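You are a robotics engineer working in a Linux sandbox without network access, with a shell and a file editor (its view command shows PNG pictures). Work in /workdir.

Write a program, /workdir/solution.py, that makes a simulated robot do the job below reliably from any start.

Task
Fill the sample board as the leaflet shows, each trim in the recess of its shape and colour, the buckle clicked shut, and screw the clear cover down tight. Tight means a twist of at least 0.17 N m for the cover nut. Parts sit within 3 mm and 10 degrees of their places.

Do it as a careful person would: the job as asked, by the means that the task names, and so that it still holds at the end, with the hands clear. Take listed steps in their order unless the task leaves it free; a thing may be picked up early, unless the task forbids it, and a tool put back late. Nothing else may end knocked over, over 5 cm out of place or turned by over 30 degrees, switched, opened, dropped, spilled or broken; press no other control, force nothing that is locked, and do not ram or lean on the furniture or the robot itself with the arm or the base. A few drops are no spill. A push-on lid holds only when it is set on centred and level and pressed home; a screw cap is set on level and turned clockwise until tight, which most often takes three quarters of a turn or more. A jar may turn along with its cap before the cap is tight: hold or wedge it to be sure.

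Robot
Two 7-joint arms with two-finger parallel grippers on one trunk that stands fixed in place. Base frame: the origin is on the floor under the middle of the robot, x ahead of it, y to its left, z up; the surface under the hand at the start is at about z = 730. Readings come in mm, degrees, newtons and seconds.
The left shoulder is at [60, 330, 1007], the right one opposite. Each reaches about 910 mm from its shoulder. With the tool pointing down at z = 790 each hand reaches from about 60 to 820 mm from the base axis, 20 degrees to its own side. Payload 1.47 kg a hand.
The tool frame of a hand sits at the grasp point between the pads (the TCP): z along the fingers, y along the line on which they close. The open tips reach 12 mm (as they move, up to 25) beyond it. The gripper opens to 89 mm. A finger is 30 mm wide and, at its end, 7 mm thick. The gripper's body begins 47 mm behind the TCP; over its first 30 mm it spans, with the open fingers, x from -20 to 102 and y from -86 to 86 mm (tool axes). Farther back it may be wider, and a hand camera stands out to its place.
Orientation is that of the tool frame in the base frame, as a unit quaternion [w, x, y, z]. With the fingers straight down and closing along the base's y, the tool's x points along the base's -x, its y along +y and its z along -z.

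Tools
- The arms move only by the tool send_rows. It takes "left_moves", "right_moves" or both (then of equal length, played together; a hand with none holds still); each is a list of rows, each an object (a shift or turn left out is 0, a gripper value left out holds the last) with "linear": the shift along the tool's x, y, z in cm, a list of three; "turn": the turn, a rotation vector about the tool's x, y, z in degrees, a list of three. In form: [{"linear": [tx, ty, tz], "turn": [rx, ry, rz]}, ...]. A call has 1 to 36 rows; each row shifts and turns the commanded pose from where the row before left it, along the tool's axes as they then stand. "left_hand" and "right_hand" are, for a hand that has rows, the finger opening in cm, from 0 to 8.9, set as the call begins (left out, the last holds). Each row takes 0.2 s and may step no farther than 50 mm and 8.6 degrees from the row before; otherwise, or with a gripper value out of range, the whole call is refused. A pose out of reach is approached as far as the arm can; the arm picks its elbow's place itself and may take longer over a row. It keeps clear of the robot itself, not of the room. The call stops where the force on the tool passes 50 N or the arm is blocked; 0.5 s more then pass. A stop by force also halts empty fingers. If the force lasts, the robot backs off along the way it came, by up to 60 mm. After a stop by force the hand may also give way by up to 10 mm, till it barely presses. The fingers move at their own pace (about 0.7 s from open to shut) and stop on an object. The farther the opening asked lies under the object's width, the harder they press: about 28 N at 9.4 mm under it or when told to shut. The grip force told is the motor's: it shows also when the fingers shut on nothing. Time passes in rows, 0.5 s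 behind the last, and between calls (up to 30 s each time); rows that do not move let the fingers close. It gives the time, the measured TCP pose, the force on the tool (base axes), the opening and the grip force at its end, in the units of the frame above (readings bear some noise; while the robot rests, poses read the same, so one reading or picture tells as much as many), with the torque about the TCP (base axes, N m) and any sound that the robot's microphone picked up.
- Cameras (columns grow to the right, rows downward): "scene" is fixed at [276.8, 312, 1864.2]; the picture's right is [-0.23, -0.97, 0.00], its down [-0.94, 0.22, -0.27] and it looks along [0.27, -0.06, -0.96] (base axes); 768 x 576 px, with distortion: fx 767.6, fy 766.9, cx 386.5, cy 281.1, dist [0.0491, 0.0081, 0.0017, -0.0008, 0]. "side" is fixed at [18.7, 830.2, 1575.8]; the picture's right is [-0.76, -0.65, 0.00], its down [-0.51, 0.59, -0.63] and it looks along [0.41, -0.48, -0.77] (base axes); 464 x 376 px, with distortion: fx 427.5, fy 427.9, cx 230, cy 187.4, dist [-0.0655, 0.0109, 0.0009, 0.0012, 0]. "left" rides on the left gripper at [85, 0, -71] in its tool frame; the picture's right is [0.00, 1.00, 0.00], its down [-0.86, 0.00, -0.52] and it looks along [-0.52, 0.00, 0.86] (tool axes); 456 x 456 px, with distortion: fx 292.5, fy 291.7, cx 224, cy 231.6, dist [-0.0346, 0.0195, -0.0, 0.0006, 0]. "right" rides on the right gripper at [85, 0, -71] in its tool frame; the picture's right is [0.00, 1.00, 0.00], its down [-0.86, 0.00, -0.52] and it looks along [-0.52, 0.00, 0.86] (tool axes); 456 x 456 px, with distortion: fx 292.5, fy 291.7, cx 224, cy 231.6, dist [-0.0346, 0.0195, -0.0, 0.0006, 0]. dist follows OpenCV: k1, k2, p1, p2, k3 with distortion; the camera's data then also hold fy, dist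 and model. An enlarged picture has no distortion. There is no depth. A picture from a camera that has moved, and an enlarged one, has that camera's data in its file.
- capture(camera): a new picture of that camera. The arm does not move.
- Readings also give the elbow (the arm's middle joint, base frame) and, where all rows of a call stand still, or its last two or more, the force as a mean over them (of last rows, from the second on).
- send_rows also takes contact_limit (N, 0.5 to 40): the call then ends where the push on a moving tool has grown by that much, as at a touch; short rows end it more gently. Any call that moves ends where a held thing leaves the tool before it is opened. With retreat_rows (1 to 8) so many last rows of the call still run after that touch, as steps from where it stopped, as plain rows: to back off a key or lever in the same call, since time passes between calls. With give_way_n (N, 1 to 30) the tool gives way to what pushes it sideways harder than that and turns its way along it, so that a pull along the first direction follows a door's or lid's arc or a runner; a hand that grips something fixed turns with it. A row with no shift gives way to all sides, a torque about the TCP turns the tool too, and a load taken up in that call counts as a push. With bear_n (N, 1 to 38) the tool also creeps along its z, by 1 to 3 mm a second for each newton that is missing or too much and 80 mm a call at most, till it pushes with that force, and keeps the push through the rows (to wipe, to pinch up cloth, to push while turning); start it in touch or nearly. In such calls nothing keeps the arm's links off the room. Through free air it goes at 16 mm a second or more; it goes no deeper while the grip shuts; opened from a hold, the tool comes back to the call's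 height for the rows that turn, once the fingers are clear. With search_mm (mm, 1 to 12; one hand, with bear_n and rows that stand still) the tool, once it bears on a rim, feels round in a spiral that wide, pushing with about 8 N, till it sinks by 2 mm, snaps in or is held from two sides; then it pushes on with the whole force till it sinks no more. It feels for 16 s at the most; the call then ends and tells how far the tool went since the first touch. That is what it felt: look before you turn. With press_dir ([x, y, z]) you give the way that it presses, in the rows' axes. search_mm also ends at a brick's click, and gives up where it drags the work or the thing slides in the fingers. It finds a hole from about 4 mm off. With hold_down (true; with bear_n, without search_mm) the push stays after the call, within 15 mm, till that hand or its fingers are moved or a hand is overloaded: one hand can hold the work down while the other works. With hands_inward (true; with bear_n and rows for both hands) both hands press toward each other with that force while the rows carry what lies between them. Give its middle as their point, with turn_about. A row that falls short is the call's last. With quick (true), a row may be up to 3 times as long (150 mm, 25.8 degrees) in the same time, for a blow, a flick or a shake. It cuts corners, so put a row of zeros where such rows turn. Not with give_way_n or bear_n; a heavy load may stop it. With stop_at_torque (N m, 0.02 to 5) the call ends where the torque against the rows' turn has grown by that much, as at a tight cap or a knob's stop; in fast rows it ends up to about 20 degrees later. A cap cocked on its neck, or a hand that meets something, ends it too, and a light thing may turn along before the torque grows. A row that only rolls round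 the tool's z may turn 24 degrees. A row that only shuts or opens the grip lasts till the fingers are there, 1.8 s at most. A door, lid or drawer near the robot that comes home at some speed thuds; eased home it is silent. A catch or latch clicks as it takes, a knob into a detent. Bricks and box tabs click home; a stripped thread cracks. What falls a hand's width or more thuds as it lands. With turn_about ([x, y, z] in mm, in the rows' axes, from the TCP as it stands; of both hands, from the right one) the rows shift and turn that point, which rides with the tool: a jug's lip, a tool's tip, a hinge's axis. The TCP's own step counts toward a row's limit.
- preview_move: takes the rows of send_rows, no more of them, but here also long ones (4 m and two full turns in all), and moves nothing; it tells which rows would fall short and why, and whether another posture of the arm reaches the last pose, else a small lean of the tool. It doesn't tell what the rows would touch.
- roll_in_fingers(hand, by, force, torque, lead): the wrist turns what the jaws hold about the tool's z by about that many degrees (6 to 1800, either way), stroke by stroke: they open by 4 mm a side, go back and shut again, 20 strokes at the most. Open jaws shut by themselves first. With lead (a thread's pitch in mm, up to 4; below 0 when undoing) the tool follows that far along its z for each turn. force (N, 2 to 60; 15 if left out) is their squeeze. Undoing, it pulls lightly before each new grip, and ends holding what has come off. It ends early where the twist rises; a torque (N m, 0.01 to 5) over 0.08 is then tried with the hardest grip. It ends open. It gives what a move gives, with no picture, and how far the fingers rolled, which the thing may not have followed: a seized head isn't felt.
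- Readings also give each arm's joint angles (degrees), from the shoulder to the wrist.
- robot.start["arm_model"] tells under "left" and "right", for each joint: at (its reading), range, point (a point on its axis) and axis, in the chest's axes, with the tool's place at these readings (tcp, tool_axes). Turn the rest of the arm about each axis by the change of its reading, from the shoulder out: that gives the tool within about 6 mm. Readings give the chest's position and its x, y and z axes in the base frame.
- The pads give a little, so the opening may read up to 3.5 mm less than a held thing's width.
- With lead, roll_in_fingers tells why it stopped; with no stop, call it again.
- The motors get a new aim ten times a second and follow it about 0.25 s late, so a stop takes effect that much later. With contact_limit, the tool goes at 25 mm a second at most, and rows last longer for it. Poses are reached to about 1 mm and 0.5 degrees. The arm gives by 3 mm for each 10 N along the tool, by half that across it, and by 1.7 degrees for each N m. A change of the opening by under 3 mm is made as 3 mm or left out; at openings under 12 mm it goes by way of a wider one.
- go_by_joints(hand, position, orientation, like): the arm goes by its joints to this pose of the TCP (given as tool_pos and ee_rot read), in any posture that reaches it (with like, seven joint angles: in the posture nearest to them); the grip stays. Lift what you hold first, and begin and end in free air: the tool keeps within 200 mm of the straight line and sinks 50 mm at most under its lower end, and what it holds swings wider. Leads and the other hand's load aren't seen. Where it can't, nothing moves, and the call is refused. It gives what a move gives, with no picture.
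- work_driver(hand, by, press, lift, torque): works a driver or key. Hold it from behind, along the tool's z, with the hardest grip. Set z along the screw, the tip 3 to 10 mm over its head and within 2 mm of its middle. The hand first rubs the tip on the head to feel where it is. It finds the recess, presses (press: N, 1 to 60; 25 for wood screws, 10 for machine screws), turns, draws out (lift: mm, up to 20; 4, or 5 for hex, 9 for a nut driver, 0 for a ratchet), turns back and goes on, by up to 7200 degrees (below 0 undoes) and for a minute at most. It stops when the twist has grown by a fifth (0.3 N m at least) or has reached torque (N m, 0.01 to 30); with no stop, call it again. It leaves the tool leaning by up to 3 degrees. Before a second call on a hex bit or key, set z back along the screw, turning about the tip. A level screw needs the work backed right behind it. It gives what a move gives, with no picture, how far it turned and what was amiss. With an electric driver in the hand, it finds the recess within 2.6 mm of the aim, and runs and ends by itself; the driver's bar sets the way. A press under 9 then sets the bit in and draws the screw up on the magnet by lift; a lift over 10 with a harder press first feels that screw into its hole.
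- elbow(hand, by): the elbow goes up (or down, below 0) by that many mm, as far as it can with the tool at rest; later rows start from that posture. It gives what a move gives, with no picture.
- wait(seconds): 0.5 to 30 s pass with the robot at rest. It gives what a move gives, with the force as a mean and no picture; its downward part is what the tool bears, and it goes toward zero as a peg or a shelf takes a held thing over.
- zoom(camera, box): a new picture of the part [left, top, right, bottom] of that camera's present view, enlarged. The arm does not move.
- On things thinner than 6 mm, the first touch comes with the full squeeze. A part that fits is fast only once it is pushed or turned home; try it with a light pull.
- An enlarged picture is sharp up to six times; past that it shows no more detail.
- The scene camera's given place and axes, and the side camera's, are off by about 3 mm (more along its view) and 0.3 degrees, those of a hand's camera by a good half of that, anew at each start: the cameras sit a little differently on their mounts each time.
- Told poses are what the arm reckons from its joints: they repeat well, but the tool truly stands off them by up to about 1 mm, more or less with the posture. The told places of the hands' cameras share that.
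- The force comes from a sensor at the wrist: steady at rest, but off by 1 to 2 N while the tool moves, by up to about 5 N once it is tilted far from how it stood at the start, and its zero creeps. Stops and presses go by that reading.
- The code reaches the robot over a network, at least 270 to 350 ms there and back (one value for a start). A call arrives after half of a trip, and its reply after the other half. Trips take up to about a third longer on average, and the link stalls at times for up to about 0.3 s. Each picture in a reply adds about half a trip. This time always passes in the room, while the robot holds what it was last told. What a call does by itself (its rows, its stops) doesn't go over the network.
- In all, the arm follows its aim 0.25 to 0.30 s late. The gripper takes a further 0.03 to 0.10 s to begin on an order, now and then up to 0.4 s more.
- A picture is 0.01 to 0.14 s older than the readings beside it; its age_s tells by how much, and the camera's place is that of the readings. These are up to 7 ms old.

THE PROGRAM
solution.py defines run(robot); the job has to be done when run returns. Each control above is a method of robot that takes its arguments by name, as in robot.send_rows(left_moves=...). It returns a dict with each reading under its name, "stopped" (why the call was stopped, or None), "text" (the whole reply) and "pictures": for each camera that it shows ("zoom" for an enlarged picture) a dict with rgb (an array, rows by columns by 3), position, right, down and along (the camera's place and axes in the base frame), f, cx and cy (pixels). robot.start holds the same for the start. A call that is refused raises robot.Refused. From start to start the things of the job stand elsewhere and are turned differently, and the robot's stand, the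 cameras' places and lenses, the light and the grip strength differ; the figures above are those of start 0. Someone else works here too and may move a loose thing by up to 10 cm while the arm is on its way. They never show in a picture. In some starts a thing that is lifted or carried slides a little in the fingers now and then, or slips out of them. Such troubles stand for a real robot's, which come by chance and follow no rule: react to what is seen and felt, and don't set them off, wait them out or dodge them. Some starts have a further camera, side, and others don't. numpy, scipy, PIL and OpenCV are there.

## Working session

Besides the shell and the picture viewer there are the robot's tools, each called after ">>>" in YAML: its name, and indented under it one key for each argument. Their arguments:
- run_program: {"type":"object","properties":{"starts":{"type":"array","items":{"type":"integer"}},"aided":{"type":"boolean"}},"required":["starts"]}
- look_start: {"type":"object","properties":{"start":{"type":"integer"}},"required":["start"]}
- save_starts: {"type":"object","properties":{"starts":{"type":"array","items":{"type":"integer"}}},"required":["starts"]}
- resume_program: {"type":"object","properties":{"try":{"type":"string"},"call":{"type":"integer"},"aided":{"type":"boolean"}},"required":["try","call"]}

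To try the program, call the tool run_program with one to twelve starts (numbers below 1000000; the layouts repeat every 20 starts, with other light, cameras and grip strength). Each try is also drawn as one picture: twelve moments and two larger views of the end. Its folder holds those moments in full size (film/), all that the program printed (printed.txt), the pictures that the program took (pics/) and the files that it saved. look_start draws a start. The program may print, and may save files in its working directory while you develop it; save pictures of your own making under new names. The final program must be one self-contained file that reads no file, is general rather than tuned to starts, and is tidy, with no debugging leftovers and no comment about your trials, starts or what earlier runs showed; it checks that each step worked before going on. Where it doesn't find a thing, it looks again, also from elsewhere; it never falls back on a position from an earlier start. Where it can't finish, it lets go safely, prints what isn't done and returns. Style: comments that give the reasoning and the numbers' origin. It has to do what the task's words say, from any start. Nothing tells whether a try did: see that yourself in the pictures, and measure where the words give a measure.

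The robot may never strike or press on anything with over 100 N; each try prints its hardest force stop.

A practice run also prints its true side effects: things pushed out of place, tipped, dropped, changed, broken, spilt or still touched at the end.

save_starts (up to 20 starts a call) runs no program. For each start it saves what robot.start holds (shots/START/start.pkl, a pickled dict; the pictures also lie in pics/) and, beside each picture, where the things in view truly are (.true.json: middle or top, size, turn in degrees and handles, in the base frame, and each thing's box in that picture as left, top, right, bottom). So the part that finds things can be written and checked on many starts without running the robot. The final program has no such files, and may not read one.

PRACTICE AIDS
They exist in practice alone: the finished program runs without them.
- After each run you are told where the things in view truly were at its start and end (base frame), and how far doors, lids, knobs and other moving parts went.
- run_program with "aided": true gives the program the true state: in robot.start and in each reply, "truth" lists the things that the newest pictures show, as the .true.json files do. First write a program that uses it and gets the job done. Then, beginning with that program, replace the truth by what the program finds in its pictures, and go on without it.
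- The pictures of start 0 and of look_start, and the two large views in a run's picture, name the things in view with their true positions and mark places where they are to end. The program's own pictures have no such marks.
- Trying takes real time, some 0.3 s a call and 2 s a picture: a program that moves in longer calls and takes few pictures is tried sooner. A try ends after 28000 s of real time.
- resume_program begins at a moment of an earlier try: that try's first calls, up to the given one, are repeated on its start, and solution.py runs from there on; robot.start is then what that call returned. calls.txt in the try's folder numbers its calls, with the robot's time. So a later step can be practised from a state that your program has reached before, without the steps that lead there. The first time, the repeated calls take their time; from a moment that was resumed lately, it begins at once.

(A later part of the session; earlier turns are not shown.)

```bash
cd /workdir && cat src/c_*.py src/d_*.py
```

```text
def best_of(fits):
    return max(fits, key=lambda fit: fit.support, default=Fit(None, 0.0))


def plainer(plain, odd):
    """The fit with fewer liberties, unless the other is clearly better."""
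    return odd if odd.support > plain.support + 0.06 else plain


def scan(views, shape, pose, spread, rises=(0,), edges=visible_edges):
    """Shift a shape to where its edges meet most contrast: sideways, and toward the last camera."""
    sight, steps = views[-1].pose[:3, 3] - apply(pose, shape.middle), np.linspace(-spread, spread, 9)
    offsets = (box(steps, steps, (0,))[:, None] + np.outer(rises, sight / sight[2])).reshape(-1, 3)
    scores = np.zeros(len(offsets))
    for view in views:
        points, normals = edges(view, shape, pose)
        shown = np.flatnonzero(view.shows(apply(pose, points)))
        shown = shown[::len(shown) // 100 + 1]
        if len(shown):
            points = apply(pose, points[shown])
            pixels = view.project(points + offsets[:, None])
            across = normals[shown] * np.maximum(spread / 5 / view.pixel_size(points), 1)[:, None]
            one, other = sample(view.smooth, pixels + across), sample(view.smooth, pixels - across)
            scores += np.minimum(abs(one - other).sum(2) / ((one + other).sum(2) + 80), 0.1).mean(1)
    return Fit(shift(*offsets[scores.argmax()]) @ pose, scores.max())


def refine_around(views, shape, pose, spread, freedom, reach, edges=visible_edges):
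    """Edges lock on only from near by, so the fit is also begun where a scan suggests."""
    return best_of(refine(views, shape, start, freedom, reach, edges=edges)
                   for start in (pose, scan(views, shape, pose, spread, edges=edges).pose))


# ---------------------------------------------------------------- finding things

# Each paint's log red/green, log green and log blue/green, less the table's, which
# takes out the camera's exposure and colour cast.
PAINTS = {"table": (0, -0.1, 0), "wood": (0.5, -0.3, -0.25), "board": (0.3, 0.2, 0.02),
          "white": (0.2, 0.47, 0.17), "black": (0.18, -0.95, 0.18), "red": (1.38, -1.0, 0.12),
          "yellow": (0.43, 0, -1.05), "green": (-0.45, -0.3, -0.39), "blue": (-0.3, -0.5, 0.68),
          "purple": (0.45, -0.8, 0.7), "pink": (0.66, -0.25, 0.27), "orange": (0.81, -0.4, -0.58)}


def tones(rgb):
    logs = np.log(rgb.astype(np.float32) + 4)
    return logs - logs[..., 1:2] * np.float32((1, 0, 1))


def table_tone(rgb, otherwise=None):
    """The table is the one large thing that is mildly green."""
    found = tones(cv2.resize(rgb, (120, 120), interpolation=cv2.INTER_AREA)).reshape(-1, 3)
    greenish = abs(-(found[:, 0] + found[:, 2]) / 2 - 0.22) < 0.11
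    return np.median(found[greenish], 0) if otherwise is None or greenish.mean() > 0.2 else otherwise


CHART_HEIGHT = 10.0     # overviews are laid flat at the height of most things' tops


def along_sight(view, pose, point, rise):
    """A pose moved toward the camera until a point of it lies so much higher."""
    sight = view.pose[:3, 3] - point
    return shift(*sight * rise / sight[2]) @ pose


class Chart:
    """A grid over the table, with columns along x and rows along y."""

    def __init__(self, middle, half, step=1.0):
        half = np.ceil(np.broadcast_to(half, 2) / step).astype(int)
        self.low, self.step = middle - half * step, step
        self.places = self.low + step * np.dstack(np.meshgrid(*map(np.arange, 2 * half + 1)))

    def cells(self, points):
        return (np.asarray(points)[..., :2] - self.low) / self.step

    def blank(self):
        return np.zeros(self.places.shape[:2], np.float32)

    def points(self, z):
        return np.dstack([self.places, self.blank() + z])

    def draw(self, solids):
        image = self.blank()
        for solid in solids:
            fill(image, self.cells(solid))
        return image

    def relief(self, solids):
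        """How high solids stand over each cell."""
        image = self.blank()
        for solid in sorted(solids, key=lambda solid: solid[:, 2].max()):
            fill(image, self.cells(solid), solid[:, 2].max())
        return image

    def read(self, image, points):
        cells = np.clip(np.rint(self.cells(points)), 0, np.array(image.shape[::-1]) - 1).astype(int)
        return image[cells[..., 1], cells[..., 0]]

    def paints(self, view, z):
        """Where a picture shows each paint, were everything at height z, and what it shows at all."""
        points = self.points(z)
        found = tones(sample(view.smooth, view.project(points))) - view.table
        # Shade changes the brightness far more than the hue, so brightness counts a quarter.
        weights, known = np.float32((1, 1 / 16, 1)), np.float32(list(PAINTS.values()))
        nearest = (found @ (known * weights).T - known ** 2 @ weights / 2).argmax(2)
        seen = view.shows(points)
        return {name: seen & (nearest == k) for k, name in enumerate(PAINTS)}, seen


def widen(image, radius):
    """Grow what is high in an image, or shrink it by a negative radius."""
    work = cv2.dilate if radius > 0 else cv2.erode
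    return work(image.astype(np.float32), disc(abs(radius)))


def distance_to(mask):
    return cv2.distanceTransform(np.uint8(~mask), cv2.DIST_L2, 3)


def large_areas(mask):
    """The outlines of a mask's areas of more than 50 square cm, with thin bridges cut."""
    outlines, _ = cv2.findContours(np.uint8(widen(widen(mask, -3), 3)), cv2.RETR_EXTERNAL,
                                   cv2.CHAIN_APPROX_SIMPLE)
    return [outline for outline in outlines if cv2.contourArea(outline) > 5000]


def balanced(inner, outer):
    """A stencil that gives 1 where the inner part is wholly covered and the outer not at all."""
    return inner / inner.sum() - outer / outer.sum()


def correlate(image, stencil):
    return cv2.matchTemplate(np.float32(image), stencil, cv2.TM_CCORR)


def lay_stencil(chart, mask, inner, outer, yaws):
    """Where on the table a large flat thing fits best.  The stencil comes in 1 mm cells."""
    def coarse(image):
        return cv2.blur(image.astype(np.float32), (3, 3))[::3, ::3]

    evidence, stencil, half, found = coarse(mask), 9 * balanced(inner, outer), len(inner) // 2, []
    for yaw in yaws:
        turned = cv2.warpAffine(stencil, cv2.getRotationMatrix2D((half, half), -yaw, 1), inner.shape)
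        _, score, _, corner = cv2.minMaxLoc(correlate(evidence, coarse(turned)))
        found.append(Fit(level(*chart.low + 3 * np.array(corner) + half, 0, yaw), score))
    return best_of(found)


def find_board(view, chart, paints):
    """A pale slab with its pattern of recesses."""
    stencil = Chart(0, 195)
    slab, recesses = stencil.draw(BOARD.solids), stencil.draw(RIMS)
    rough = lay_stencil(chart, paints["board"] | paints["white"], slab - recesses,
                        widen(slab, 10) - slab + recesses, range(0, 360, 3))
    fit = refine([view], BOARD, rough.pose, ON_FLOOR, 5.0)
    return fit.pose if rough.support > 0.5 and fit.support > 0.5 else None


def find_rack(view, chart, paints):
    """A wooden slab.  Its rails show as light stripes with shade on either side."""
    def stripes(pose):
        def light(aside, z):
            points = apply(pose, box(range(-100, 101, 2), RAILS + aside, (z,)))
            return np.percentile(sample(view.smooth, view.project(points)[None]).sum(2), 75)
        return 2 * light(0, RAIL_TOP) - light(-11, RACK_TOP) - light(11, RACK_TOP)

    slab = Chart(0, 160).draw(RACK.solids)
    rough = lay_stencil(chart, paints["wood"], slab, widen(slab, 10) - slab, range(0, 180, 3))
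    pose = refine([view], RACK, rough.pose, ON_FLOOR, 5.0).pose
    return max(pose, pose @ turn(z=180), key=stripes) if rough.support > 0.45 else None


def find_cover(view, chart, paints, over_board):
    """A thin dark frame round a dark knob."""
    stencil = Chart(0, 195)
    pane = stencil.draw(COVER.solids)
    dark = widen(pane, 1) - widen(pane, -5) + stencil.draw(KNOB.solids)
    rough = lay_stencil(chart, widen(paints["black"], 3), dark, widen(dark, 12) - widen(dark, 6),
                        range(0, 180, 2))
    middle = apply(rough.pose, (0, 0, CHART_HEIGHT))
    top = COVER_THICK + (POST_TOP if over_board(middle) else 0)
    pose = along_sight(view, shift(z=CHART_HEIGHT - COVER_THICK) @ rough.pose, middle, top - CHART_HEIGHT)
    fit = plainer(*(refine([view], COVER, pose, freedom, 5.0) for freedom in (ON_FLOOR, ANY_WAY)))
    return fit.pose if rough.support > 0.3 and fit.support > 0.4 else None


def match_outline(view, shape, colour, middle, radius, floor, taken=()):
    """Likely poses near a place: the thing's colour just inside its outline and not outside."""
    z = floor + shape.height / 2
    stencil = Chart(middle, 1.4 * shape.radius + 5)
    chart = Chart(middle, 1.4 * shape.radius + 5 + radius)
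    paints, seen = chart.paints(view, z)
    evidence, found = paints[colour] - seen / 2, []
    rim = len(stencil.places) // 2
    barred = chart.draw(taken)[rim:-rim, rim:-rim]
    for rest in shape.rests:
        fits = []
        for yaw in range(0, 360, 360 if shape.round and rest != 90 else 10):
            pose = shape.resting(*middle, floor, yaw, rest)
            body = stencil.draw(view.on_plane(view.project(apply(pose, solid)), z)
                                for solid in shape.solids)
            bands = balanced(body - widen(body, -3), widen(body, 3) - body)
            scores = correlate(evidence, bands)
            if not seen.all():
                # What is hidden counts against a pose only a little, as long as some of the colour shows.
                scores *= correlate(paints[colour], np.maximum(bands, 0)) > 0.2
                scores /= 0.75 * correlate(seen, abs(bands) / 2) + 0.25
            _, score, _, corner = cv2.minMaxLoc(scores - barred)
            fits.append(Fit(shift(*chart.low + corner - stencil.low) @ pose, score))
        peaks = [fit for k, fit in enumerate(fits)
                 if fit.support >= max(fits[k - 1].support, fits[(k + 1) % len(fits)].support)]
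        found += sorted(peaks, key=lambda fit: -fit.support)[:4]
    return found


def swung(shape, pose, *swing):
    """A thing's pose after a turn about its middle."""
    middle = apply(pose, shape.middle)
    return shift(*middle) @ turn(*swing) @ shift(*-middle) @ pose


def likeliest(fits):
    return [fit for fit in fits if fit.support > max(best_of(fits).support - 0.3, 0.25)]


def confirm(views, shape, rough, freedom, reach=2.0):
    """Refine a likely pose and rate it: edges count most, and overturned things are rare."""
    pose, support = refine(views, shape, rough.pose, freedom, reach)
    shown = max(view.shows_past_slabs(apply(pose, shape.points)).mean() for view in views)
    support *= min(2 * shown, 1)        # a few edges fit almost anything
    return Fit(pose, 0.75 * support + 0.25 * rough.support - 0.04 * (tilt_of(pose) > 45))


def grazing_planes(view, colour, middle, radius):
    """Planes through the camera that touch the patch of colour at a place, as normal and offset."""
    chart, eye = Chart(middle[:2], radius + 35, 0.5), view.pose[:3, 3]
    paints, _ = chart.paints(view, middle[2])
    mask = paints[colour]
    if colour == "black":
        # Aslant it may shine in any grey, as the board does; and the board's sides are black too.
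        pixels, (outline, top) = view.project(chart.points(middle[2])), view.slabs[0]
        foot, rim = (depth_inside(outline, view.on_plane(pixels, z)) for z in (0, top))
        mask = np.where(rim > 1, mask, (mask | paints["board"] | paints["white"]) & (np.maximum(foot, rim) < -2))
    _, labels, _, centres = cv2.connectedComponentsWithStats(np.uint8(widen(widen(mask, -2), 2)))
    near = norm(centres - chart.cells(middle), axis=1) * chart.step < radius
    patch = chart.places[near[labels] & (labels > 0)]
    if len(patch) == 0:
        return np.zeros((0, 4))
    outward = arc(1, 0, 345, step=15)
    extents = (patch @ outward.T).max(0)
    normals = np.c_[outward, (extents - outward @ eye[:2]) / (eye[2] - middle[2])]
    return np.c_[normals, normals @ eye] / norm(normals, axis=1, keepdims=True)


def any_attitude(views, shape, colour, middle):
    """Likely poses of a thing that may lie any way: those in which it just fills its outlines."""
    middle = np.maximum(middle, (-np.inf, -np.inf, BOARD_TOP))
    planes = np.vstack([grazing_planes(view, colour, middle, shape.radius) for view in views])
    if len(planes) < 48:
        return []
    # A flat trim looks the same from both faces, so the upper one is taken for its top.
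    turns = range(0, 360, 15)
    angles = box(turns, range(0, 181, 10), (0,)) if shape.round else box(turns, range(10, 90, 15), turns)
    attitudes = Rotation.from_euler("ZYZ", angles, degrees=True).as_matrix()
    room = np.transpose([plane[3] - (plane[:3] @ attitudes @ shape.points.T).max(1) for plane in planes])
    # Part of an outline may be hidden, so the planes that disagree count less and less.
    normals, agree = planes[:, :3], np.ones_like(room)
    for _ in range(6):
        weighted = normals.T * agree[:, None]
        places = np.linalg.solve(weighted @ normals, weighted @ room[..., None])[..., 0]
        agree = 1 / (1 + ((room - places @ normals.T) / 1.2) ** 2)
    return [Fit(shift(*places[k]) @ turn(*rotation_of(attitudes[k])), 0.5) for k in np.argsort(-agree.sum(1))[:30]]


def find_nearby(views, shape, colour, pose):
    """A thing's pose within 14 mm of a guess and 20 mm of its height: level, aslant or on edge."""
    def placed(rough, *swings):
        scans = (scan(views, shape, swung(shape, rough.pose, *swing), 3, range(-20, 21, 2)) for swing in swings)
        return Fit(best_of(scans).pose, rough.support)

    middle, floor = apply(pose, shape.middle), apply(pose, shape.points)[:, 2].min()
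    outlines = likeliest(match_outline(views[-1], shape, colour, middle[:2], 14, floor)) + [Fit(pose, 0.5)]
    likely = [placed(rough, *box((0,), (0,), (0, -3.3, 3.3))) for rough in outlines]
    fit = best_of(confirm(views, shape, rough, (3, 3, 3, 0, 0, 5), 1.0) for rough in likely)
    if fit.support < 0.8:
        fit = plainer(fit, best_of(confirm(views, shape, rough, ANY_WAY) for rough in likely))
    if fit.support < 0.65:
        aslant = (placed(rough, tilt) for rough in outlines for tilt in arc(18, 0, 300, step=60))
        odd = best_of(confirm(views, shape, rough, ANY_WAY, 3.0)
                      for rough in itertools.chain(aslant, any_attitude(views, shape, colour, middle)))
        # The plane of a steep thing shows more plainly than its turn in that plane.
        spun = [confirm(views, shape, Fit(odd.pose @ turn(z=spin), 0.5), ANY_WAY, 3.0) for spin in range(0, 360, 15)]
        fit = plainer(fit, best_of(spun + [odd]))
    return fit


def fit_held_part(view, tool, pose, shape, gap):
    """A part's pose in the jaws.  Unless it has slid, it is off only a little, along the pads."""
    def clear_of_the_pads(*seen):
        points, normals = visible_edges(*seen)
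< truncated lines 303-383 >
...l's frame."""
    tip, pad = tip_reach(gap), gap / 2
    blocks = [(3, (-15.5, 15.5), (pad, pad + 7.6), (tip - 9, tip)),             # finger tip
              (6, (-15.5, 15.5), (pad, pad + 13), (tip - 40, tip - 9)),         # finger
              (10, (-15, 15), (pad, max(pad + 25, 62)), (-47, tip - 40)),       # links
              (15, (-28, 28), (0, 55), (-82, -47)),                             # body
              (15, (70, 112), (0, 17), (-105, -62)),                            # camera
              (30, (-56, 70), (0, 55), (-330, -82))]                            # wrist
    points = np.vstack([box(*(np.linspace(low, high, int((high - low) / step) + 2) for low, high in spans))
                        for step, *spans in blocks])
    return np.vstack([points, points * (1, -1, 1)])


def open_finger_tips():
    """The rubber pads and the plates behind them when the hand is wide open."""
    solids = []
    for half, end, faces in ((15.0, 10.8, (44.8, 47.3)), (15.55, 12.2, (47.0, 52.2))):
        solid = prism(rounded(-half, half, -25, end, 3.6), *faces)[:, [0, 2, 1]]
        solids += [solid, solid * (1, -1, 1)]
    return Shape(solids)


def tip_edges(view, shape, pose):
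    points, normals = visible_edges(view, shape, pose, spacing=0.7)
    near_the_end = points[:, 2] > -3    # farther up, the rib and the links break the outline
    return points[near_the_end], normals[near_the_end]


def told_pose(picture):
    pose = shift(*(picture["position"] - np.array([0, 0, TABLE_Z])))
    axes = np.column_stack([picture["right"], picture["down"], picture["along"]])
    pose[:3, :3] = Rotation.from_matrix(axes).as_matrix()
    return pose


class Camera:
    """Takes enlarged pictures only, since they come without distortion."""

    def __init__(self, robot, name):
        picture = robot.start["pictures"][name]
        self.robot, self.name = robot, name
        self.whole = View(picture["rgb"], told_pose(picture), picture["f"],
                          (picture["cx"], picture["cy"]))
        self.error = np.eye(4)      # its true pose in the frame of the told one

    def window(self, left, top, right, bottom):
        reply = self.robot.zoom(camera=self.name, box=[int(left), int(top), int(right), int(bottom)])
        picture = reply["pictures"]["zoom"]
        self.whole.pose = told_pose(picture)
        return View(picture["rgb"], self.whole.pose @ self.error, picture["f"],
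                    (picture["cx"], picture["cy"]), self.whole.table)

    def look(self, point, radius):
        """A picture of the ball round a point."""
        size = self.whole.size
        share = np.clip(2 * radius / max(self.whole.pixel_size(point), 0.1) / size.min(), 1 / 6, 1)
        half = np.floor(size * share / 2)
        middle = np.clip(np.rint(self.whole.project(point)), half, size - half)
        return self.window(*(middle - half), *(middle + half))

    def overview(self, times):
        """Everything in view, pieced together from times x times overlapping pictures."""
        size, focal, centre = self.whole.size, self.whole.focal * times, self.whole.centre * times
        rgb = np.zeros((*size[::-1] * times, 3), np.uint8)
        for place in np.array(list(np.ndindex(times, times))):
            tile = self.window(*np.maximum(place * size / times - 2, 0),
                               *np.minimum((place + 1) * size / times + 2, size))
            scale = focal / tile.focal
            cv2.warpAffine(tile.rgb, np.c_[scale * np.eye(2), centre - scale * tile.centre],
                           rgb.shape[1::-1], rgb, borderMode=cv2.BORDER_TRANSPARENT)
        view = View(rgb, tile.pose, focal, centre, self.whole.table)
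        view.blind = ~rgb.any(2)
        return view


class Linkage:
    """An arm's joints, from the model that the robot gives."""

    def __init__(self, start, side):
        model, chest = start["arm_model"][side], np.subtract(start["chest position"], (0, 0, TABLE_Z))
        self.readings, self.range = np.array(model["at"]), np.array(model["range"])
        self.points = model["point"] + chest
        self.axes = model["axis"] / norm(model["axis"], axis=1, keepdims=True)
        self.tool = shift(*(model["tcp"] + chest))
        self.tool[:3, :3] = np.transpose(model["tool_axes"])
        self.shoulder = self.points[0, :2]

    def forward(self, joints):
        """The tool's pose, and a point on each joint's axis with that axis."""
        moved, points, axes = np.eye(4), [], []
        for point, axis, angle in zip(self.points, self.axes, joints - self.readings):
            points.append(apply(moved, point))
            axes.append(moved[:3, :3] @ axis)
            moved = moved @ shift(*point) @ turn(*axis * angle) @ shift(*-point)
        return moved @ self.tool, np.array(points), np.array(axes)

    def polar(self, tool):
        """Bearing and distance from the shoulder, height, the wrist's roll and two leans."""
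        away = tool[:2, 3] - self.shoulder
        local = turn(z=-bearing(away)) @ tool @ DOWN
        axis = np.cross((0, 0, 1), local[:3, 2])
        lean = axis / (norm(axis) + 1e-9) * tilt_of(local)
        roll = yaw_of(turn(*-lean) @ local) % 360
        return np.array([bearing(away), norm(away), tool[2, 3], roll, *lean[:2]])

    def from_polar(self, heading, distance, z, roll, lean_x=0.0, lean_y=0.0):
        return (level(*self.shoulder, z, heading) @ shift(distance) @ turn(lean_x, lean_y)
                @ turn(z=roll) @ DOWN)

    def posture(self, tool, spare=6.0):
        """Joint angles for a pose with the elbow up and no joint at its stop, or None."""
        heading, _, _, roll = self.polar(tool)[:4]
        sign = np.sign(self.axes[0, 2])
        low, high = self.range[:, 0] + spare, self.range[:, 1] - spare
        low[3], low[5] = 24, 8      # keep off the stretched elbow and the straight wrist
        joints = np.clip([sign * heading, 30, 0, 100, 0, 70, sign * (180 - roll)], low, high)
        for _ in range(15):
            reached, points, axes = self.forward(joints)
            # A radian of error weighs as much as 300 mm.
            miss = np.r_[tool[:3, 3] - reached[:3, 3], 300 * np.radians(rotation_of(tool @ inv(reached)))]
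            if norm(miss) < 0.5:
                return joints
            rates = np.c_[np.cross(axes, reached[:3, 3] - points), 300 * axes].T * (1, 1, 0, 1, 1, 1, 1)
            step = np.degrees(rates.T @ np.linalg.solve(rates @ rates.T + 100 * np.eye(6), miss))
            joints = np.clip(joints + step * min(1, 30 / abs(step).max()), low, high)
        return None


# What a hand holds, its pose in the tool's frame, and its width between the jaws.
Hold = namedtuple("Hold", "thing pose width")


class Arm:
    """One arm with its hand and camera."""

    def __init__(self, robot, side):
        self.robot, self.side = robot, side
        self.linkage, self.camera = Linkage(robot.start, side), Camera(robot, side)
        self.sounds = ""
        self.read(robot.start)
        self.aim = self.pose        # the commanded pose, on which rows build
        self.mount = inv(self.pose) @ self.camera.whole.pose
        # At rest the hand hangs beside the trunk, out of the other's way and the cameras' view.
        self.rest = self.linkage.from_polar(70 if side == "left" else -70, 330, 320, 180)
        self.hold = None

    def read(self, reply):
        w, x, y, z = reply[self.side + "_ee_rot"]
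        self.pose = shift(*np.subtract(reply[self.side + "_tool_pos"], (0, 0, TABLE_Z)))
        self.pose[:3, :3] = Rotation.from_quat([x, y, z, w]).as_matrix()
        self.gap = reply[self.side + "_finger_gap"]
        self.force = np.array(reply[self.side + "_wrist_force"])
        self.moment = np.array(reply[self.side + "_moment"])
        self.joints = np.array(reply[self.side + "_joint angles"])
        self.stopped = reply.get("stopped")
        self.sounds += "".join(line for line in reply["text"].splitlines() if line.startswith("heard"))
        return reply

    def look(self, point=None, radius=None):
        self.camera.whole.pose = self.pose @ self.mount @ self.camera.error
        view = self.camera.overview(2) if point is None else self.camera.look(point, radius)
        self.pose = self.camera.whole.pose @ inv(self.mount)
        body = box((-38, 38), (-55, 55), (-60, -45))
        return view.without([apply(self.pose, solid) for solid in finger_solids(self.gap, 0.8) + [body]], 0)

    def calibrate(self):
        """Find how the camera sits on its mount from how it sees the open fingers."""
        self.camera.error = np.eye(4)
        views = [self.look(apply(self.pose, (0, y, 3)), 27) for y in (45, -45)]
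        for view in views:
            view.pose, view.blind = self.mount, np.zeros_like(view.blind)
        tips, axes = open_finger_tips(), self.mount[:3, :3]
        # The told place is off by up to 4 mm across the view and twice that along it.
        guesses = itertools.product((-2.5, 0, 2.5), (-2.5, 0, 2.5), (-4, 0, 4))
        fit = best_of(refine(views, tips, shift(*axes @ guess), (5, 5, 5, 0, 0, 0), 1.5, axes, tip_edges)
                      for guess in guesses)
        fit = refine(views, tips, fit.pose, (5, 5, 5, 0, 0, 0.3), 0.5, axes, tip_edges)
        self.camera.error = inv(fit.pose @ self.mount) @ self.mount
        return fit.support

    def true_up(self, views, board):
        """The fingers fix the lines of sight only at their tips.  Tilt the camera about these
        until two opposite views, the second from where the hand stands, agree on the board."""
        for _ in range(3):
            first, second = (refine([view], BOARD, board, (9, 9, 1, 0, 0, 3)).pose for view in views)
            x, y, _ = np.degrees((first - second)[:3, 3] @ self.pose[:3, :3] / 2 / views[1].pose[2, 3])
            from_tips = shift(z=-8) @ self.mount @ self.camera.error
            change = inv(from_tips) @ turn(-y, x) @ from_tips
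            self.camera.error = self.camera.error @ change
            for view in views:
                view.pose = view.pose @ change

    def reaches(self, tool):
        """Whether the hand gets to a pose and 50 mm above it, clear of its stop and of both shoulders."""
        hand = apply(tool, hand_points(50))[:, :2]
        return (15 < self.linkage.polar(tool)[3] < 345
                and norm(np.c_[hand[:, 0], abs(hand[:, 1])] - abs(self.linkage.shoulder), axis=1).min() > 135
                and all(self.linkage.posture(shift(z=z) @ tool) is not None for z in (50, 0)))

    def over(self, pose, height, roll=180):
        """The tool straight down, so high over a pose."""
        heading, distance, z = self.linkage.polar(shift(*pose[:3, 3]) @ DOWN)[:3]
        return self.linkage.from_polar(heading, distance, z + height, roll)

    def has_handy(self, spot):
        return 280 < norm(spot - self.linkage.shoulder) < 660

    def send(self, poses, gap=None, **options):
        """One call of rows through these poses.  True unless it was stopped."""
        steps = [inv(last) @ pose for last, pose in zip([self.aim] + poses, poses)]
        options[self.side + "_moves"] = [{"linear": (step[:3, 3] / 10).tolist(),
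                                          "turn": rotation_of(step).tolist()} for step in steps]
        if gap is not None:
            options[self.side + "_hand"] = float(np.clip(gap / 10, 0, 8.9))
        stopped = self.read(self.robot.send_rows(**options))["stopped"]
        if stopped or norm((self.pose - poses[-1])[:3, 3]) > 5:
            self.aim = self.pose
        else:
            # Reckoning drifts over long ways while the arm dithers by 0.3 mm round its
            # aim, so the reading is trusted the more, the farther the hand has gone.
            trust = min(0.2 + norm(poses[-1][:3, 3] - self.aim[:3, 3]) / 300, 0.7)
            self.aim = between(poses[-1], self.pose, trust)
        return not stopped

    def move(self, *goals, pace=40.0, **options):
        """Straight through some poses, by pace mm and 8 degrees a row at most."""
        poses, last = [], self.aim
        for goal in goals:
            change = inv(last) @ goal
            count = int(max(norm(change[:3, 3]) / pace, norm(rotation_of(change)) / 8)) + 1
            poses += [between(last, goal, k / count) for k in range(1, count + 1)]
            last = goal
        return all(self.send(poses[k:k + 36], **options) for k in range(0, len(poses), 36))

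    def rise(self, height, **options):
        return self.move(shift(z=height) @ self.aim, **options)

    def roll(self, angle, pace=20.0, **options):
        """Turn about the fingers' axis, clockwise as seen from above."""
        count = int(abs(angle) / pace - 0.01) + 1
        return self.send([self.aim @ turn(z=angle * k / count) for k in range(1, count + 1)], **options)

    def grip(self, gap):
        self.send([self.aim], gap)

    def has_hold(self):
        """Whether the jaws span what they should; pads that give read up to 3.5 mm short."""
        return self.hold is not None and abs(self.gap - self.hold.width) < 4

    def bringing(self, pose):
        """The tool's pose that brings the held thing to a pose."""
        return pose @ inv(self.hold.pose)

    def carried(self):
        return self.pose @ self.hold.pose

    def release(self):
        self.hold.thing.pose, width, self.hold = self.carried(), self.hold.width, None
        self.grip(width + RELEASE)

    def raise_elbow(self):
        """Left to itself the elbow sags sideways over many moves."""
        if abs(np.prod(np.sin(np.radians(self.joints[1:3])))) > 0.4:
            self.read(self.robot.elbow(hand=self.side, by=300))

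    def wound_up(self):
        """Whether the elbow has gone the wrong way round the shoulder's upright axis."""
        return abs(self.joints[0]) > 150

    def unfold(self, goal):
        """Go by joints, into the posture that all plans reckon with."""
        x, y, z, w = Rotation.from_matrix(goal[:3, :3]).as_quat().tolist()
        self.read(self.robot.go_by_joints(
            hand=self.side, position=(goal[:3, 3] + (0, 0, TABLE_Z)).tolist(),
            orientation=[w, x, y, z], like=self.linkage.posture(goal).tolist()))
        self.aim = goal

    def set_out(self, goal):
        """Swing from the rest toward a goal by joints: rows would wind the shoulder to its stop."""
        first, last = self.linkage.polar(self.rest), self.linkage.polar(goal)
        last = np.r_[last[0], np.clip(last[1], 380, 540), first[2:]]
        for place in np.linspace(first, last, int(abs(last[0] - first[0]) / 70) + 2)[1:]:
            self.unfold(self.linkage.from_polar(*place))

    def route(self, first, last):
        """Poses on an arc round the shoulder, on which the wrist does not pass its stop."""
        ends = self.linkage.polar(first), self.linkage.polar(last)
        count = int((abs(ends[1] - ends[0]) / (6, 70, 70, 14, 14, 14)).max()) + 2
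        return [self.linkage.from_polar(*place) for place in np.linspace(*ends, count)]
```

```bash
cd /workdir && sed -n 295,353p src/c_finding.py && sed -n 1,32p src/d_arm.py
```

```text
        fit = plainer(fit, best_of(spun + [odd]))
    return fit


def fit_held_part(view, tool, pose, shape, gap):
    """A part's pose in the jaws.  Unless it has slid, it is off only a little, along the pads."""
    def clear_of_the_pads(*seen):
        points, normals = visible_edges(*seen)
        clear = (abs(apply(inv(tool) @ pose, points))[:, :2] * (-1, 1) < (-15, gap / 2 - 1)).any(1)
        return points[clear], normals[clear]

    def fit_from(slides, swivels, freedom, reach):
        starts = (swung(shape, shift(*axes @ slide) @ pose, *swivel * axes[:, 1])
                  for slide, swivel in itertools.product(slides, swivels))
        return best_of(refine([view], shape, start, (*freedom, 0 if shape.round else 3), reach, axes,
                              clear_of_the_pads) for start in starts)

    axes = tool[:3, :3]
    fit = fit_from(box((0, -1, 1), (0,), (0,)), (0,), (3, 1, 0.05, 0.5, 0.3), 1.0)
    if fit.support < 0.72 or apart(fit.pose, pose) > 1:
        slides = box((0, -3, 3), (0,), (0, 3))
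        slid = plainer(fit_from(slides, (0,), (3, 1, 3, 0.5, 0.3), 1.5),
                       fit_from(slides, (-15, -5, 5, 15), (3, 1, 3, 2, 5), 1.5))
        fit = slid if apart(fit.pose, pose) > 1.5 else plainer(fit, slid)
    return fit


def fit_held_cover(view, tool, pose):
    """The cover's round knob may roll between the pads."""
    fits = [refine([view], COVER, pose @ turn(z=spin), (2, 0.3, 3, 1, 6, 3), 4.0, tool[:3, :3])
            for spin in sorted(range(-18, 19, 3), key=abs)]
    return plainer(fits[0], best_of(fits))


def patches(chart, mask):
    """Middle and radius of each patch from half a toggle's size to that of three large trims."""
    _, _, stats, _ = cv2.connectedComponentsWithStats(np.uint8(widen(widen(mask, -1), 1)))
    return [(chart.low + (left + width / 2, top + height / 2), max(width, height) / 2)
            for left, top, width, height, area in stats[1:] if 80 < area < 5000 and max(width, height) < 130]


def cross_hole(views, pose):
    """An upright toggle's pose with y along its cord hole.

    The hole's two mouths are dark spots 44 degrees wide, from 8 to 14 mm up the barrel.
    """
    angles, darkness, weight = np.arange(360), 0, 0.05
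    rings = np.stack([at_height(arc(7.5, 0, 359, step=1), z) for z in (6, 10.5, 11, 11.5, 12, 15)])
    for view in views:
        foot = refine([view], TOGGLE, pose, (1, 1, 0, 0, 0, 0), 0.7).pose[:3, 3]
        light = np.log(sample(view.smooth, view.project(rings + foot)).sum(2) + 12)
        facing = np.cos(np.radians(angles - bearing(view.pose[:3, 3] - foot)))
        facing = np.maximum(facing - 0.1, 0) * view.shows(rings[2] + foot)
        darkness = darkness + facing * (np.minimum(light[0], light[-1]) - light[1:-1].mean(0))
        weight = weight + facing
    darkness = darkness.reshape(2, -1).sum(0) / weight.reshape(2, -1).sum(0)
    off = abs(wrap(angles[:180, None] - angles[:180], 180))
    mouth = np.argmax(balanced(off <= 22, (off > 22) & (off <= 40)) @ darkness)
    return pose @ turn(z=mouth - 90 - yaw_of(pose))


# ---------------------------------------------------------------- the arms

TABLE_Z = 730.0         # from the task's text
DOWN = turn(y=180)      # the tool with its fingers straight down
WIDE_OPEN = 88.7
SQUEEZE = 12.0          # the full grip comes at 9.4 mm under a thing's width, or when told to shut
RELEASE = 7.0           # the jaws let go by opening this much


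def tip_reach(gap):
    """How far the finger tips stand beyond the TCP; they swing on an arc."""
    return np.interp(gap, (0, 15, 25, 35, 45, 55, 70, WIDE_OPEN),
                     (23.9, 25.0, 24.8, 24.3, 23.1, 21.6, 18.4, 12.2))


def finger_solids(gap, margin=0.0):
    """Plate, rib and links of both fingers in the tool's frame."""
    tip, inner, outer = tip_reach(gap) + margin, gap / 2 - margin, gap / 2 + margin
    plate = box((-15.5 - margin, 15.5 + margin), (inner, outer + 7.6), (tip - 42, tip))
    rib = box((-8 - margin, 8 + margin), (inner, outer + 13), (tip - 42, tip - 8))
    links = np.vstack([box((-15, 15), (inner - 2, outer + 22), (tip - 40,)),
                       box((-15, 15), (max(inner - 25, 0), max(outer + 25, 62)), (-47,))])
    return [solid * (1, side, 1) for solid in (plate, rib, links) for side in (1, -1)]


@cache
def hand_points(gap):
    """Points spread through the hand and wrist, in the tool's frame."""
    tip, pad = tip_reach(gap), gap / 2
    blocks = [(3, (-15.5, 15.5), (pad, pad + 7.6), (tip - 9, tip)),             # finger tip
```

```bash
cd /workdir && cat src/e_bench.py
```

```text
# ---------------------------------------------------------------- the bench

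class Thing:
    """A loose thing: what it looks like, where it lies and where on the board it belongs."""

    def __init__(self, name, shape, colour, seat):
        self.name, self.shape, self.colour, self.seat = name, shape, colour, seat
        self.pose = None
        self.last_seen = shift(400)     # a search begins here
        self.placed = False     # it is on its seat and goes along with the board
        self.done = False       # and is clicked shut or screwed tight, if it has to be
        self.not_at = []        # where a close look did not find it
        self.failed = []        # the tool's poses in grasps that came to nothing
        self.setbacks = 0

    def lose(self, why="is not where it was"):
        """Give up the place where it was thought to be."""
        self.not_at.append(self.middle)
        self.forget()
        raise Setback(f"the {self.name} {why}")

    def forget(self):
        self.last_seen, self.pose, self.placed, self.done = self.pose, None, False, False

    @property
    def middle(self):
        return apply(self.pose, self.shape.middle)

    @property
    def solids(self):
        return self.shape.at(self.pose)

    @property
    def points(self):
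        return apply(self.pose, self.shape.points)

    @property
    def floor(self):
        return self.points[:, 2].min()

    @property
    def top(self):
        return self.points[:, 2].max()

    def has_failed(self, tool):
        return any(apart(tool, other) < 15 and norm(rotation_of(inv(tool) @ other)) < 20
                   for other in self.failed)

    def overlaps(self, other):
        return depth_inside(hull(other.points), self.points).max() > 0


class Bench:
    """What lies where on the table."""

    def __init__(self):
        self.chart = Chart(np.array([550, 100]), (430, 830))    # all that the arms can reach
        self.trims = [Thing(*trim) for trim in trims()]
        self.socket = next(trim for trim in self.trims if trim.shape is SOCKET)
        self.plug = Thing("buckle plug", PLUG, "black", self.socket.seat @ PLUG_HOME)
        self.cover = Thing("cover", COVER, "black", shift(z=POST_TOP))
        self.nuts = [Thing(f"{which} cover nut", NUT, "yellow", shift(*stud, POST_TOP + COVER_THICK))
                     for which, stud in zip(("far", "near"), STUDS)]
        self.parts = self.trims + [self.plug] + self.nuts
        self.board = self.rack = self.cover_came_from = None
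        self.bare, self.floors, self.clutter = self.chart.blank() > 0, self.chart.blank(), self.chart.blank()

    def recheck(self, view):
        """Forget all that a picture does not show in its old place."""
        def stays(shape, pose):
            return refine([view], shape, pose, (0.3, 0.3, 0, 0, 0, 0.3), 1.0).support > 0.6

        self.bare[:] = False
        if self.board is not None and not stays(BOARD, self.board):
            self.board = None
        for thing in self.known():
            if not thing.placed and not stays(thing.shape, thing.pose):
                thing.forget()

    def is_laid_out(self):
        return self.board is not None and self.rack is not None

    def known(self, without=None):
        return [thing for thing in self.parts + [self.cover]
                if thing.pose is not None and thing is not without]

    def move_board(self, pose):
        self.board = pose
        for thing in self.parts + [self.cover]:
            if thing.placed:
                thing.pose = pose @ thing.seat

    def board_edges(self, view, shape, pose):
        """The edges of the board and of the trims that it holds."""
        found = [visible_edges(view, shape, pose)]
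        for trim, rim in zip(self.trims, RIMS):
            if trim.placed:
                points, normals = proud_edges(view, trim.shape, pose @ trim.seat)
                found.append((apply(trim.seat, points[::3]), normals[::3]))
            else:
                found.append(recess_edges(view, shape, pose, [rim]))
        return joined(found)

    def track_board(self, views, carried=()):
        """The board lies loose, so it is measured anew next to each piece of work.

        The trims in it have play, so its recesses have the last word.
        """
        views = [view.without(carried, 0.3) for view in views]
        fit = refine_around(views, BOARD, self.board, 6, (3, 3, 0.3, 0, 0, 1), 2.0, self.board_edges)
        if fit.support < 0.4:
            raise Setback("the board is not where it was")
        self.move_board(fit.pose)
        solids = [solid for part in self.known(self.cover) for solid in part.solids]
        views = [view.without(solids, 0.3) for view in views]
        self.move_board(refine(views, BOARD, fit.pose, (0.7, 0.7, 0.3, 0, 0, 0.3), 1.0, edges=recess_edges).pose)

    def over_board(self, point, inset=0):
        return (abs(apply(inv(self.board), point)[:2]) < BOARD_HALF - inset).all()

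    def slabs(self):
        return BOARD.at(self.board)[:1] + RACK.at(self.rack)

    def in_gap(self, thing):
        """Whether a thing lies between the board and the rack, where the fingers have no room."""
        distances = [-depth_inside(hull(slab), thing.middle) for slab in self.slabs()[:2]]
        return min(distances) > -3 and sum(distances) < 40

    def covered(self):
        return self.cover.pose is not None and any(map(self.over_board, apply(self.cover.pose, PANE)))

    def floor_under(self, middle, radius):
        """The height on which a patch of that size would rest."""
        return np.percentile(self.chart.read(self.floors, arc(0.7 * radius, centre=middle)), 85)

    def survey(self, view):
        """Look in a picture for all that has no place yet."""
        chart = self.chart
        paints, seen = chart.paints(view, CHART_HEIGHT)
        if not self.bare.any():
            if (board := find_board(view, chart, paints)) is not None:
                self.move_board(board)
            if (rack := find_rack(view, chart, paints)) is not None:
                self.rack = rack
        if not self.is_laid_out():
            return
        if self.cover.pose is None:
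            self.cover.pose = find_cover(view, chart, paints, self.over_board)
        flats = self.slabs() + ([] if self.cover.pose is None else self.cover.solids)
        self.floors = chart.relief(flats)
        table = cv2.drawContours(chart.blank(), large_areas(paints["table"]), -1, 1, cv2.FILLED)
        self.bare |= table * paints["table"] + widen(chart.draw(flats), 12) > 0
        self.find_parts(view, paints)
        shadows = [view.on_plane(view.project(part.points), CHART_HEIGHT) for part in self.known(self.cover)]
        self.bare |= widen(chart.draw(shadows), 5) > 0
        self.guess_clutter()

    def on_table(self):
        """The bare table with its holes of up to 60 mm, which leaves out the leaflet's pictures."""
        return distance_to(distance_to(self.bare) > 30) > 30

    def explained(self, colours):
        """All that is known to show some colours: the parts and the pictures in their recesses."""
        solids = [apply(self.board, rim) for rim, trim in zip(RIMS, self.trims) if trim.colour in colours]
        return solids + [part.points for part in self.known(self.cover) if part.colour in colours]

    def recognise(self, view, part, mask):
        """A part's pose among the patches of its colour, or None.  A toggle may stand on it."""
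        taken, likely, half_width = self.explained([part.colour]), [], part.shape.width / 2
        view = view.without(taken + [other.points for other in self.known() if other.shape is TOGGLE])
        taken += [arc(7, centre=place[:2]) for place in part.not_at]
        for middle, radius in patches(self.chart, mask):
            if radius > 0.6 * half_width:
                likely += match_outline(view, part.shape, part.colour, middle, abs(radius - half_width) + 6,
                                        self.floor_under(middle, radius), taken)
        fit = best_of(confirm([view], part.shape, rough, (5, 5, 0, 0, 0, 10)) for rough in likeliest(likely))
        return fit.pose if fit.support > 0.45 else None

    def find_parts(self, view, paints):
        """Toggles first, then from large to small."""
        missing, on_table = [part for part in self.parts if part.pose is None], self.on_table()
        for part in sorted(missing, key=lambda part: (part.shape is not TOGGLE, -part.shape.radius)):
            part.pose = self.recognise(view, part, paints[part.colour] & on_table)
        for part, under in itertools.product(missing, self.known(self.cover)):
            if (part.shape is TOGGLE and part.pose is not None and under.shape is not TOGGLE
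                    and part.overlaps(under)):
                part.pose = along_sight(view, part.pose, part.middle, under.top - part.floor)

    def guess_place(self, view, part):
        """Where a part that was not recognised is worth a close look, or None.

        It may stand on edge; and in its own recess it looks much like the picture printed there.
        """
        knob = [] if self.cover.pose is None else KNOB.at(self.cover.pose)
        paints, _ = self.chart.paints(view.without(self.explained(PAINTS) + knob, 3), CHART_HEIGHT)
        poses = [part.shape.resting(*middle, self.floor_under(middle, radius), 0)
                 for middle, radius in patches(self.chart, paints[part.colour] & self.on_table())
                 if radius > 0.4 * part.shape.radius]
        if part in self.trims:
            poses.append(self.board @ part.seat)
        poses = [pose for pose in poses if all(norm((place - pose[:3, 3])[:2]) > 5 for place in part.not_at)]
        return min(poses, key=lambda pose: apart(pose, part.last_seen), default=None)

    def guess_clutter(self):
        """Take whatever else hides the table for a thing that is the taller the wider it is.

        The leaflet rises by less than 2.5 mm for each mm behind its foot, to under 290 mm.
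        """
        behind_the_edge = np.cumsum(widen(self.bare, -10), axis=1) > 0
        other = widen(widen(~self.bare & behind_the_edge, -4), 4)
        self.clutter = other * np.minimum(30 + 2.5 * distance_to(other == 0), 290)

    def heights(self, without=None):
        """How high things stand over each cell of the chart."""
        solids = [solid for thing in self.known(without) for solid in thing.solids]
        if self.cover in self.known(without):
            solids += KNOB.at(self.cover.pose)
        for shape, pose in ((BOARD, self.board), (RACK, self.rack)):
            solids += [] if pose is None else shape.at(pose)
        return np.maximum(self.chart.relief(solids), self.clutter)

    def headroom(self, heights, points):
        return (points[:, 2] - self.chart.read(heights, points)).min()

    def free_spots(self, thing):
        """Places on the bare table with room for the open fingers, near and roomy ones first."""
        room = distance_to(~self.bare | (self.heights(thing) > 0))[::25, ::25].ravel()
        spots = self.chart.places[::25, ::25].reshape(-1, 2)
        cost = norm(spots - thing.middle[:2], axis=1) - 10 * np.minimum(room, 60)
        return [spots[k] for k in np.argsort(cost) if room[k] > 35]


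# ---------------------------------------------------------------- planning

# The tool's pose, what the jaws span and how wide they open for it.  A "square" grasp is fit
# for seating a thing, a "swing" for standing it up, and a "rough" one only for moving it.
Grasp = namedtuple("Grasp", "tool width gap kind")
Carry = namedtuple("Carry", "arm thing grasp goal")     # goal: the pose in which it is put down

SWING = 75      # near enough to a quarter turn for a toggle or nut to rock upright by itself


def overturned(thing):
    return thing.shape.round and tilt_of(thing.pose) > 45


def astride(thing, heading, free, lean=0.0, slide=0.0):
    """The tool astride a thing with its lowest corner so far above the thing's, and what it spans."""
    tool = level(*apply(thing.pose, thing.shape.handle)[:2], 0, heading) @ DOWN
    sides = apply(inv(tool), thing.points)[:, 1]
    width = round(np.ptp(sides), 1)
    # A leaning pad holds by its lower corner, whose middle moves out by 0.38 mm a degree.
    tool = tool @ turn(y=-lean) @ shift(-0.38 * lean - slide, sides.min() + width / 2, -tip_reach(width))
    corners = apply(tool, box((-14, 14), (0,), (tip_reach(width),)))
    return shift(z=thing.floor + free - corners[:, 2].min()) @ tool, width


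def square_grasps(thing):
    """Upright and across an axis, as (cost, tool, width, kind)."""
    shape = thing.shape
    angles = range(0, 360, 15 if shape.round else 180 if shape is PLUG else 90)
    for angle, slide in itertools.product(angles if tilt_of(thing.pose) < 8 else (), (0, 7, -7)):
        tool, width = astride(thing, yaw_of(thing.pose) + angle, shape.free, 0, slide)
        yield abs(slide) / 5 + (angle % 180 > 0 and not shape.round), tool, width, "square"


def swing_grasps(thing):
    """The foot must stand 7 mm out beside the fingers, to touch down first after the swing."""
    if overturned(thing):
        for heading in [bearing(-thing.pose[:3, 2])] if tilt_of(thing.pose) < 135 else range(0, 360, 15):
            foot = apply(inv(astride(thing, heading, 1.5, 5)[0]), thing.points)[:, 0].min()
            yield -10, *astride(thing, heading, 1.5, 5, -22.5 - foot), "swing"


def rough_grasps(thing, walls):
    """From any side, also along walls; the more askew the jaws close, the less they are liked."""
    wobbles = [turn(*angles)[1, :3] for angles in ((0, 0, 0), (4, 0, 0), (-4, 0, 0), (0, 0, 4), (0, 0, -4))]
    first = bearing(thing.pose[:3, 2]) if tilt_of(thing.pose) > 30 else yaw_of(thing.pose)
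    for heading in np.r_[first + np.arange(0, 360, 15), np.add.outer(walls, (0, 90, 180, 270)).ravel()]:
        widths = np.ptp(apply(turn(z=-heading), thing.points) @ np.transpose(wobbles), axis=0)
        askew = (1 - widths.min() / widths[0]) / np.radians(4)
        for lean, slide in itertools.product((0, 15, -15, 30, -30), (0, 6, -6, 11, -11)):
            cost = 3 + 15 * askew + abs(lean) / 5 + abs(slide) / 4
            yield cost, *astride(thing, heading, max(thing.shape.free - 6, 1.5), lean, slide), "rough"


def width_lost(thing, tool, width):
    """How much less the jaws would span, were the fingers 2.3 mm and 3.8 mm shorter and narrower.

    Their pads end 1.4 mm before their tips, and the rest allows for errors.
    """
    x, y, z = apply(inv(tool) @ thing.pose, thing.shape.skin).T
    depth = np.minimum(tip_reach(width) - z, 16.5 - abs(x))
    if depth.max() <= 2.3:
        return width, width
    spans = [np.ptp(y[depth > least]) if depth.max() > least else 0 for least in (-1, 2.3, 3.8)]
    return spans[0] - spans[1], spans[0] - spans[2]


def squared(shape, held):
    """A thing's pose in the tool's frame once the jaws have centred it and, if it is nearly so, aligned it."""
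    axis = held[:3, 2 if shape.round else np.argmax(abs(held[1, :3]))]
    wanted = axis * ((1, 0, 1) if shape.round else (0, 1, 0))
    if norm(wanted) > 0.95:
        middle = apply(held, shape.handle)
        held = shift(*middle) @ turn(*np.degrees(np.cross(axis, wanted))) @ shift(*-middle) @ held
    sides = apply(held, shape.points)[:, 1]
    return shift(y=-(sides.min() + sides.max()) / 2) @ held


def stance_for(thing, grasp, held):
    """How a thing is set down at the origin: as nearly upright as the hand can bring it."""
    pose = turn(z=-yaw_of(grasp.tool)) @ grasp.tool @ turn(y=SWING * (grasp.kind == "swing")) @ held
    if not overturned(thing):
        axis = np.cross(pose[:3, 2], (0, 0, 1))
        pose = turn(*axis / (norm(axis) + 1e-9) * np.clip(tilt_of(pose) - 15, 0, 35)) @ pose
    x, y, _ = apply(pose, thing.shape.middle)
    return shift(-x, -y, -apply(pose, thing.shape.points)[:, 2].min()) @ pose


class Planner:
    """Chooses the next carry.  One arm, the fitter, works on the board; the other only fetches."""

    def __init__(self, bench, fitter, helper):
        self.bench, self.fitter, self.arms = bench, fitter, (fitter, helper)

    def next_carry(self, thing, goal, seen_closely):
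        """The carry that takes a thing to its goal, or else one that prepares for it, or None."""
        bench = self.bench
        loose = sorted((other for other in bench.known(thing) if other in bench.parts and not other.placed),
                       key=lambda other: norm(other.middle - thing.middle))
        in_the_way = [other for other in loose if bench.over_board(other.middle)
                      or (other.overlaps(thing) and other.top > thing.top)]
        neighbours = [other for other in loose if seen_closely and norm(other.middle - thing.middle) < 80]
        plans = itertools.chain(*map(self.aside, in_the_way), self.direct(thing, goal),
                                self.aside(thing), *map(self.aside, neighbours))
        return next(plans, None)

    def with_room(self, thing, ways):
        """The grasps that still hold once they are raised clear of all else, the plainest first."""
        heights, ways, found = self.bench.heights(thing), list(ways), []
        for tightness, margin, play in ((0, 7, 12), (1, 4, 10), (3, 2, 6)):
            widened = widen(heights, margin)
            for cost, tool, width, kind in ways:
                hand = np.vstack([hand_points(round(width + more)) for more in (play, 2 * margin - 4)])
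                rise = max(0.3 - self.bench.headroom(widened, apply(tool, hand)), 0)
                if rise > thing.top - thing.floor or thing.has_failed(tool):
                    continue
                tool = shift(z=rise) @ tool
                surely_lost, maybe_lost = width_lost(thing, tool, width)
                if surely_lost < 2.5:
                    grasp = Grasp(tool, width, width + play, kind if maybe_lost < 1.5 else "rough")
                    found.append((max(cost, 3 if grasp.kind == "rough" else cost) + tightness + rise
                                  + min(maybe_lost, 8), grasp))
        return [grasp for _, grasp in sorted(found, key=lambda entry: entry[0])]

    def direct(self, thing, goal):
        heights = widen(self.bench.heights(thing), 2)
        for grasp in self.with_room(thing, square_grasps(thing)):
            if grasp.kind == "square" and self.fitter.reaches(grasp.tool):
                held = squared(thing.shape, inv(grasp.tool) @ thing.pose)
                for end in [goal, goal @ turn(z=180)] if thing.shape.round else [goal]:
                    # Finger tips may come down on the board; the trim then falls the last bit.
                    hand = apply(end @ inv(held), hand_points(grasp.width + RELEASE))
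                    if self.fitter.reaches(end @ inv(held)) and self.bench.headroom(heights, hand) > -3.5:
                        yield Carry(self.fitter, thing, grasp, end)

    def aside(self, thing):
        """Carries to a free spot from which the fitter can take the thing as it likes."""
        bench = self.bench
        heights = widen(bench.heights(thing), 8)
        spots = list(filter(self.fitter.has_handy, bench.free_spots(thing)))
        ways = itertools.chain(swing_grasps(thing), square_grasps(thing),
                               rough_grasps(thing, [yaw_of(bench.board), yaw_of(bench.rack)]))
        for grasp, arm in itertools.product(self.with_room(thing, ways), self.arms):
            if not arm.reaches(grasp.tool):
                continue
            held = squared(thing.shape, inv(grasp.tool) @ thing.pose)
            stance = stance_for(thing, grasp, held)
            for spot, roll in itertools.product(list(filter(arm.has_handy, spots))[:40],
                                                (135, 225, 90, 270, 180)):
                end = level(*spot, 0, bearing(spot - arm.linkage.shoulder) + roll) @ stance
                hand = apply(end @ inv(held), hand_points(grasp.width + RELEASE))
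                if bench.headroom(heights, hand) > -3.5 and arm.reaches(end @ inv(held)):
                    yield Carry(arm, thing, grasp, end)

    def mere_look(self, thing):
        """A stand-in for a carry, which only brings a hand's camera over the thing."""
        for lean, arm in itertools.product((0, 20, -20), self.arms):
            tool = arm.over(thing.pose, 30) @ turn(y=lean)
            if arm.reaches(tool):
                return Carry(arm, thing, Grasp(tool, 0, 60, None), None)
        return thing.lose("is out of reach")
```

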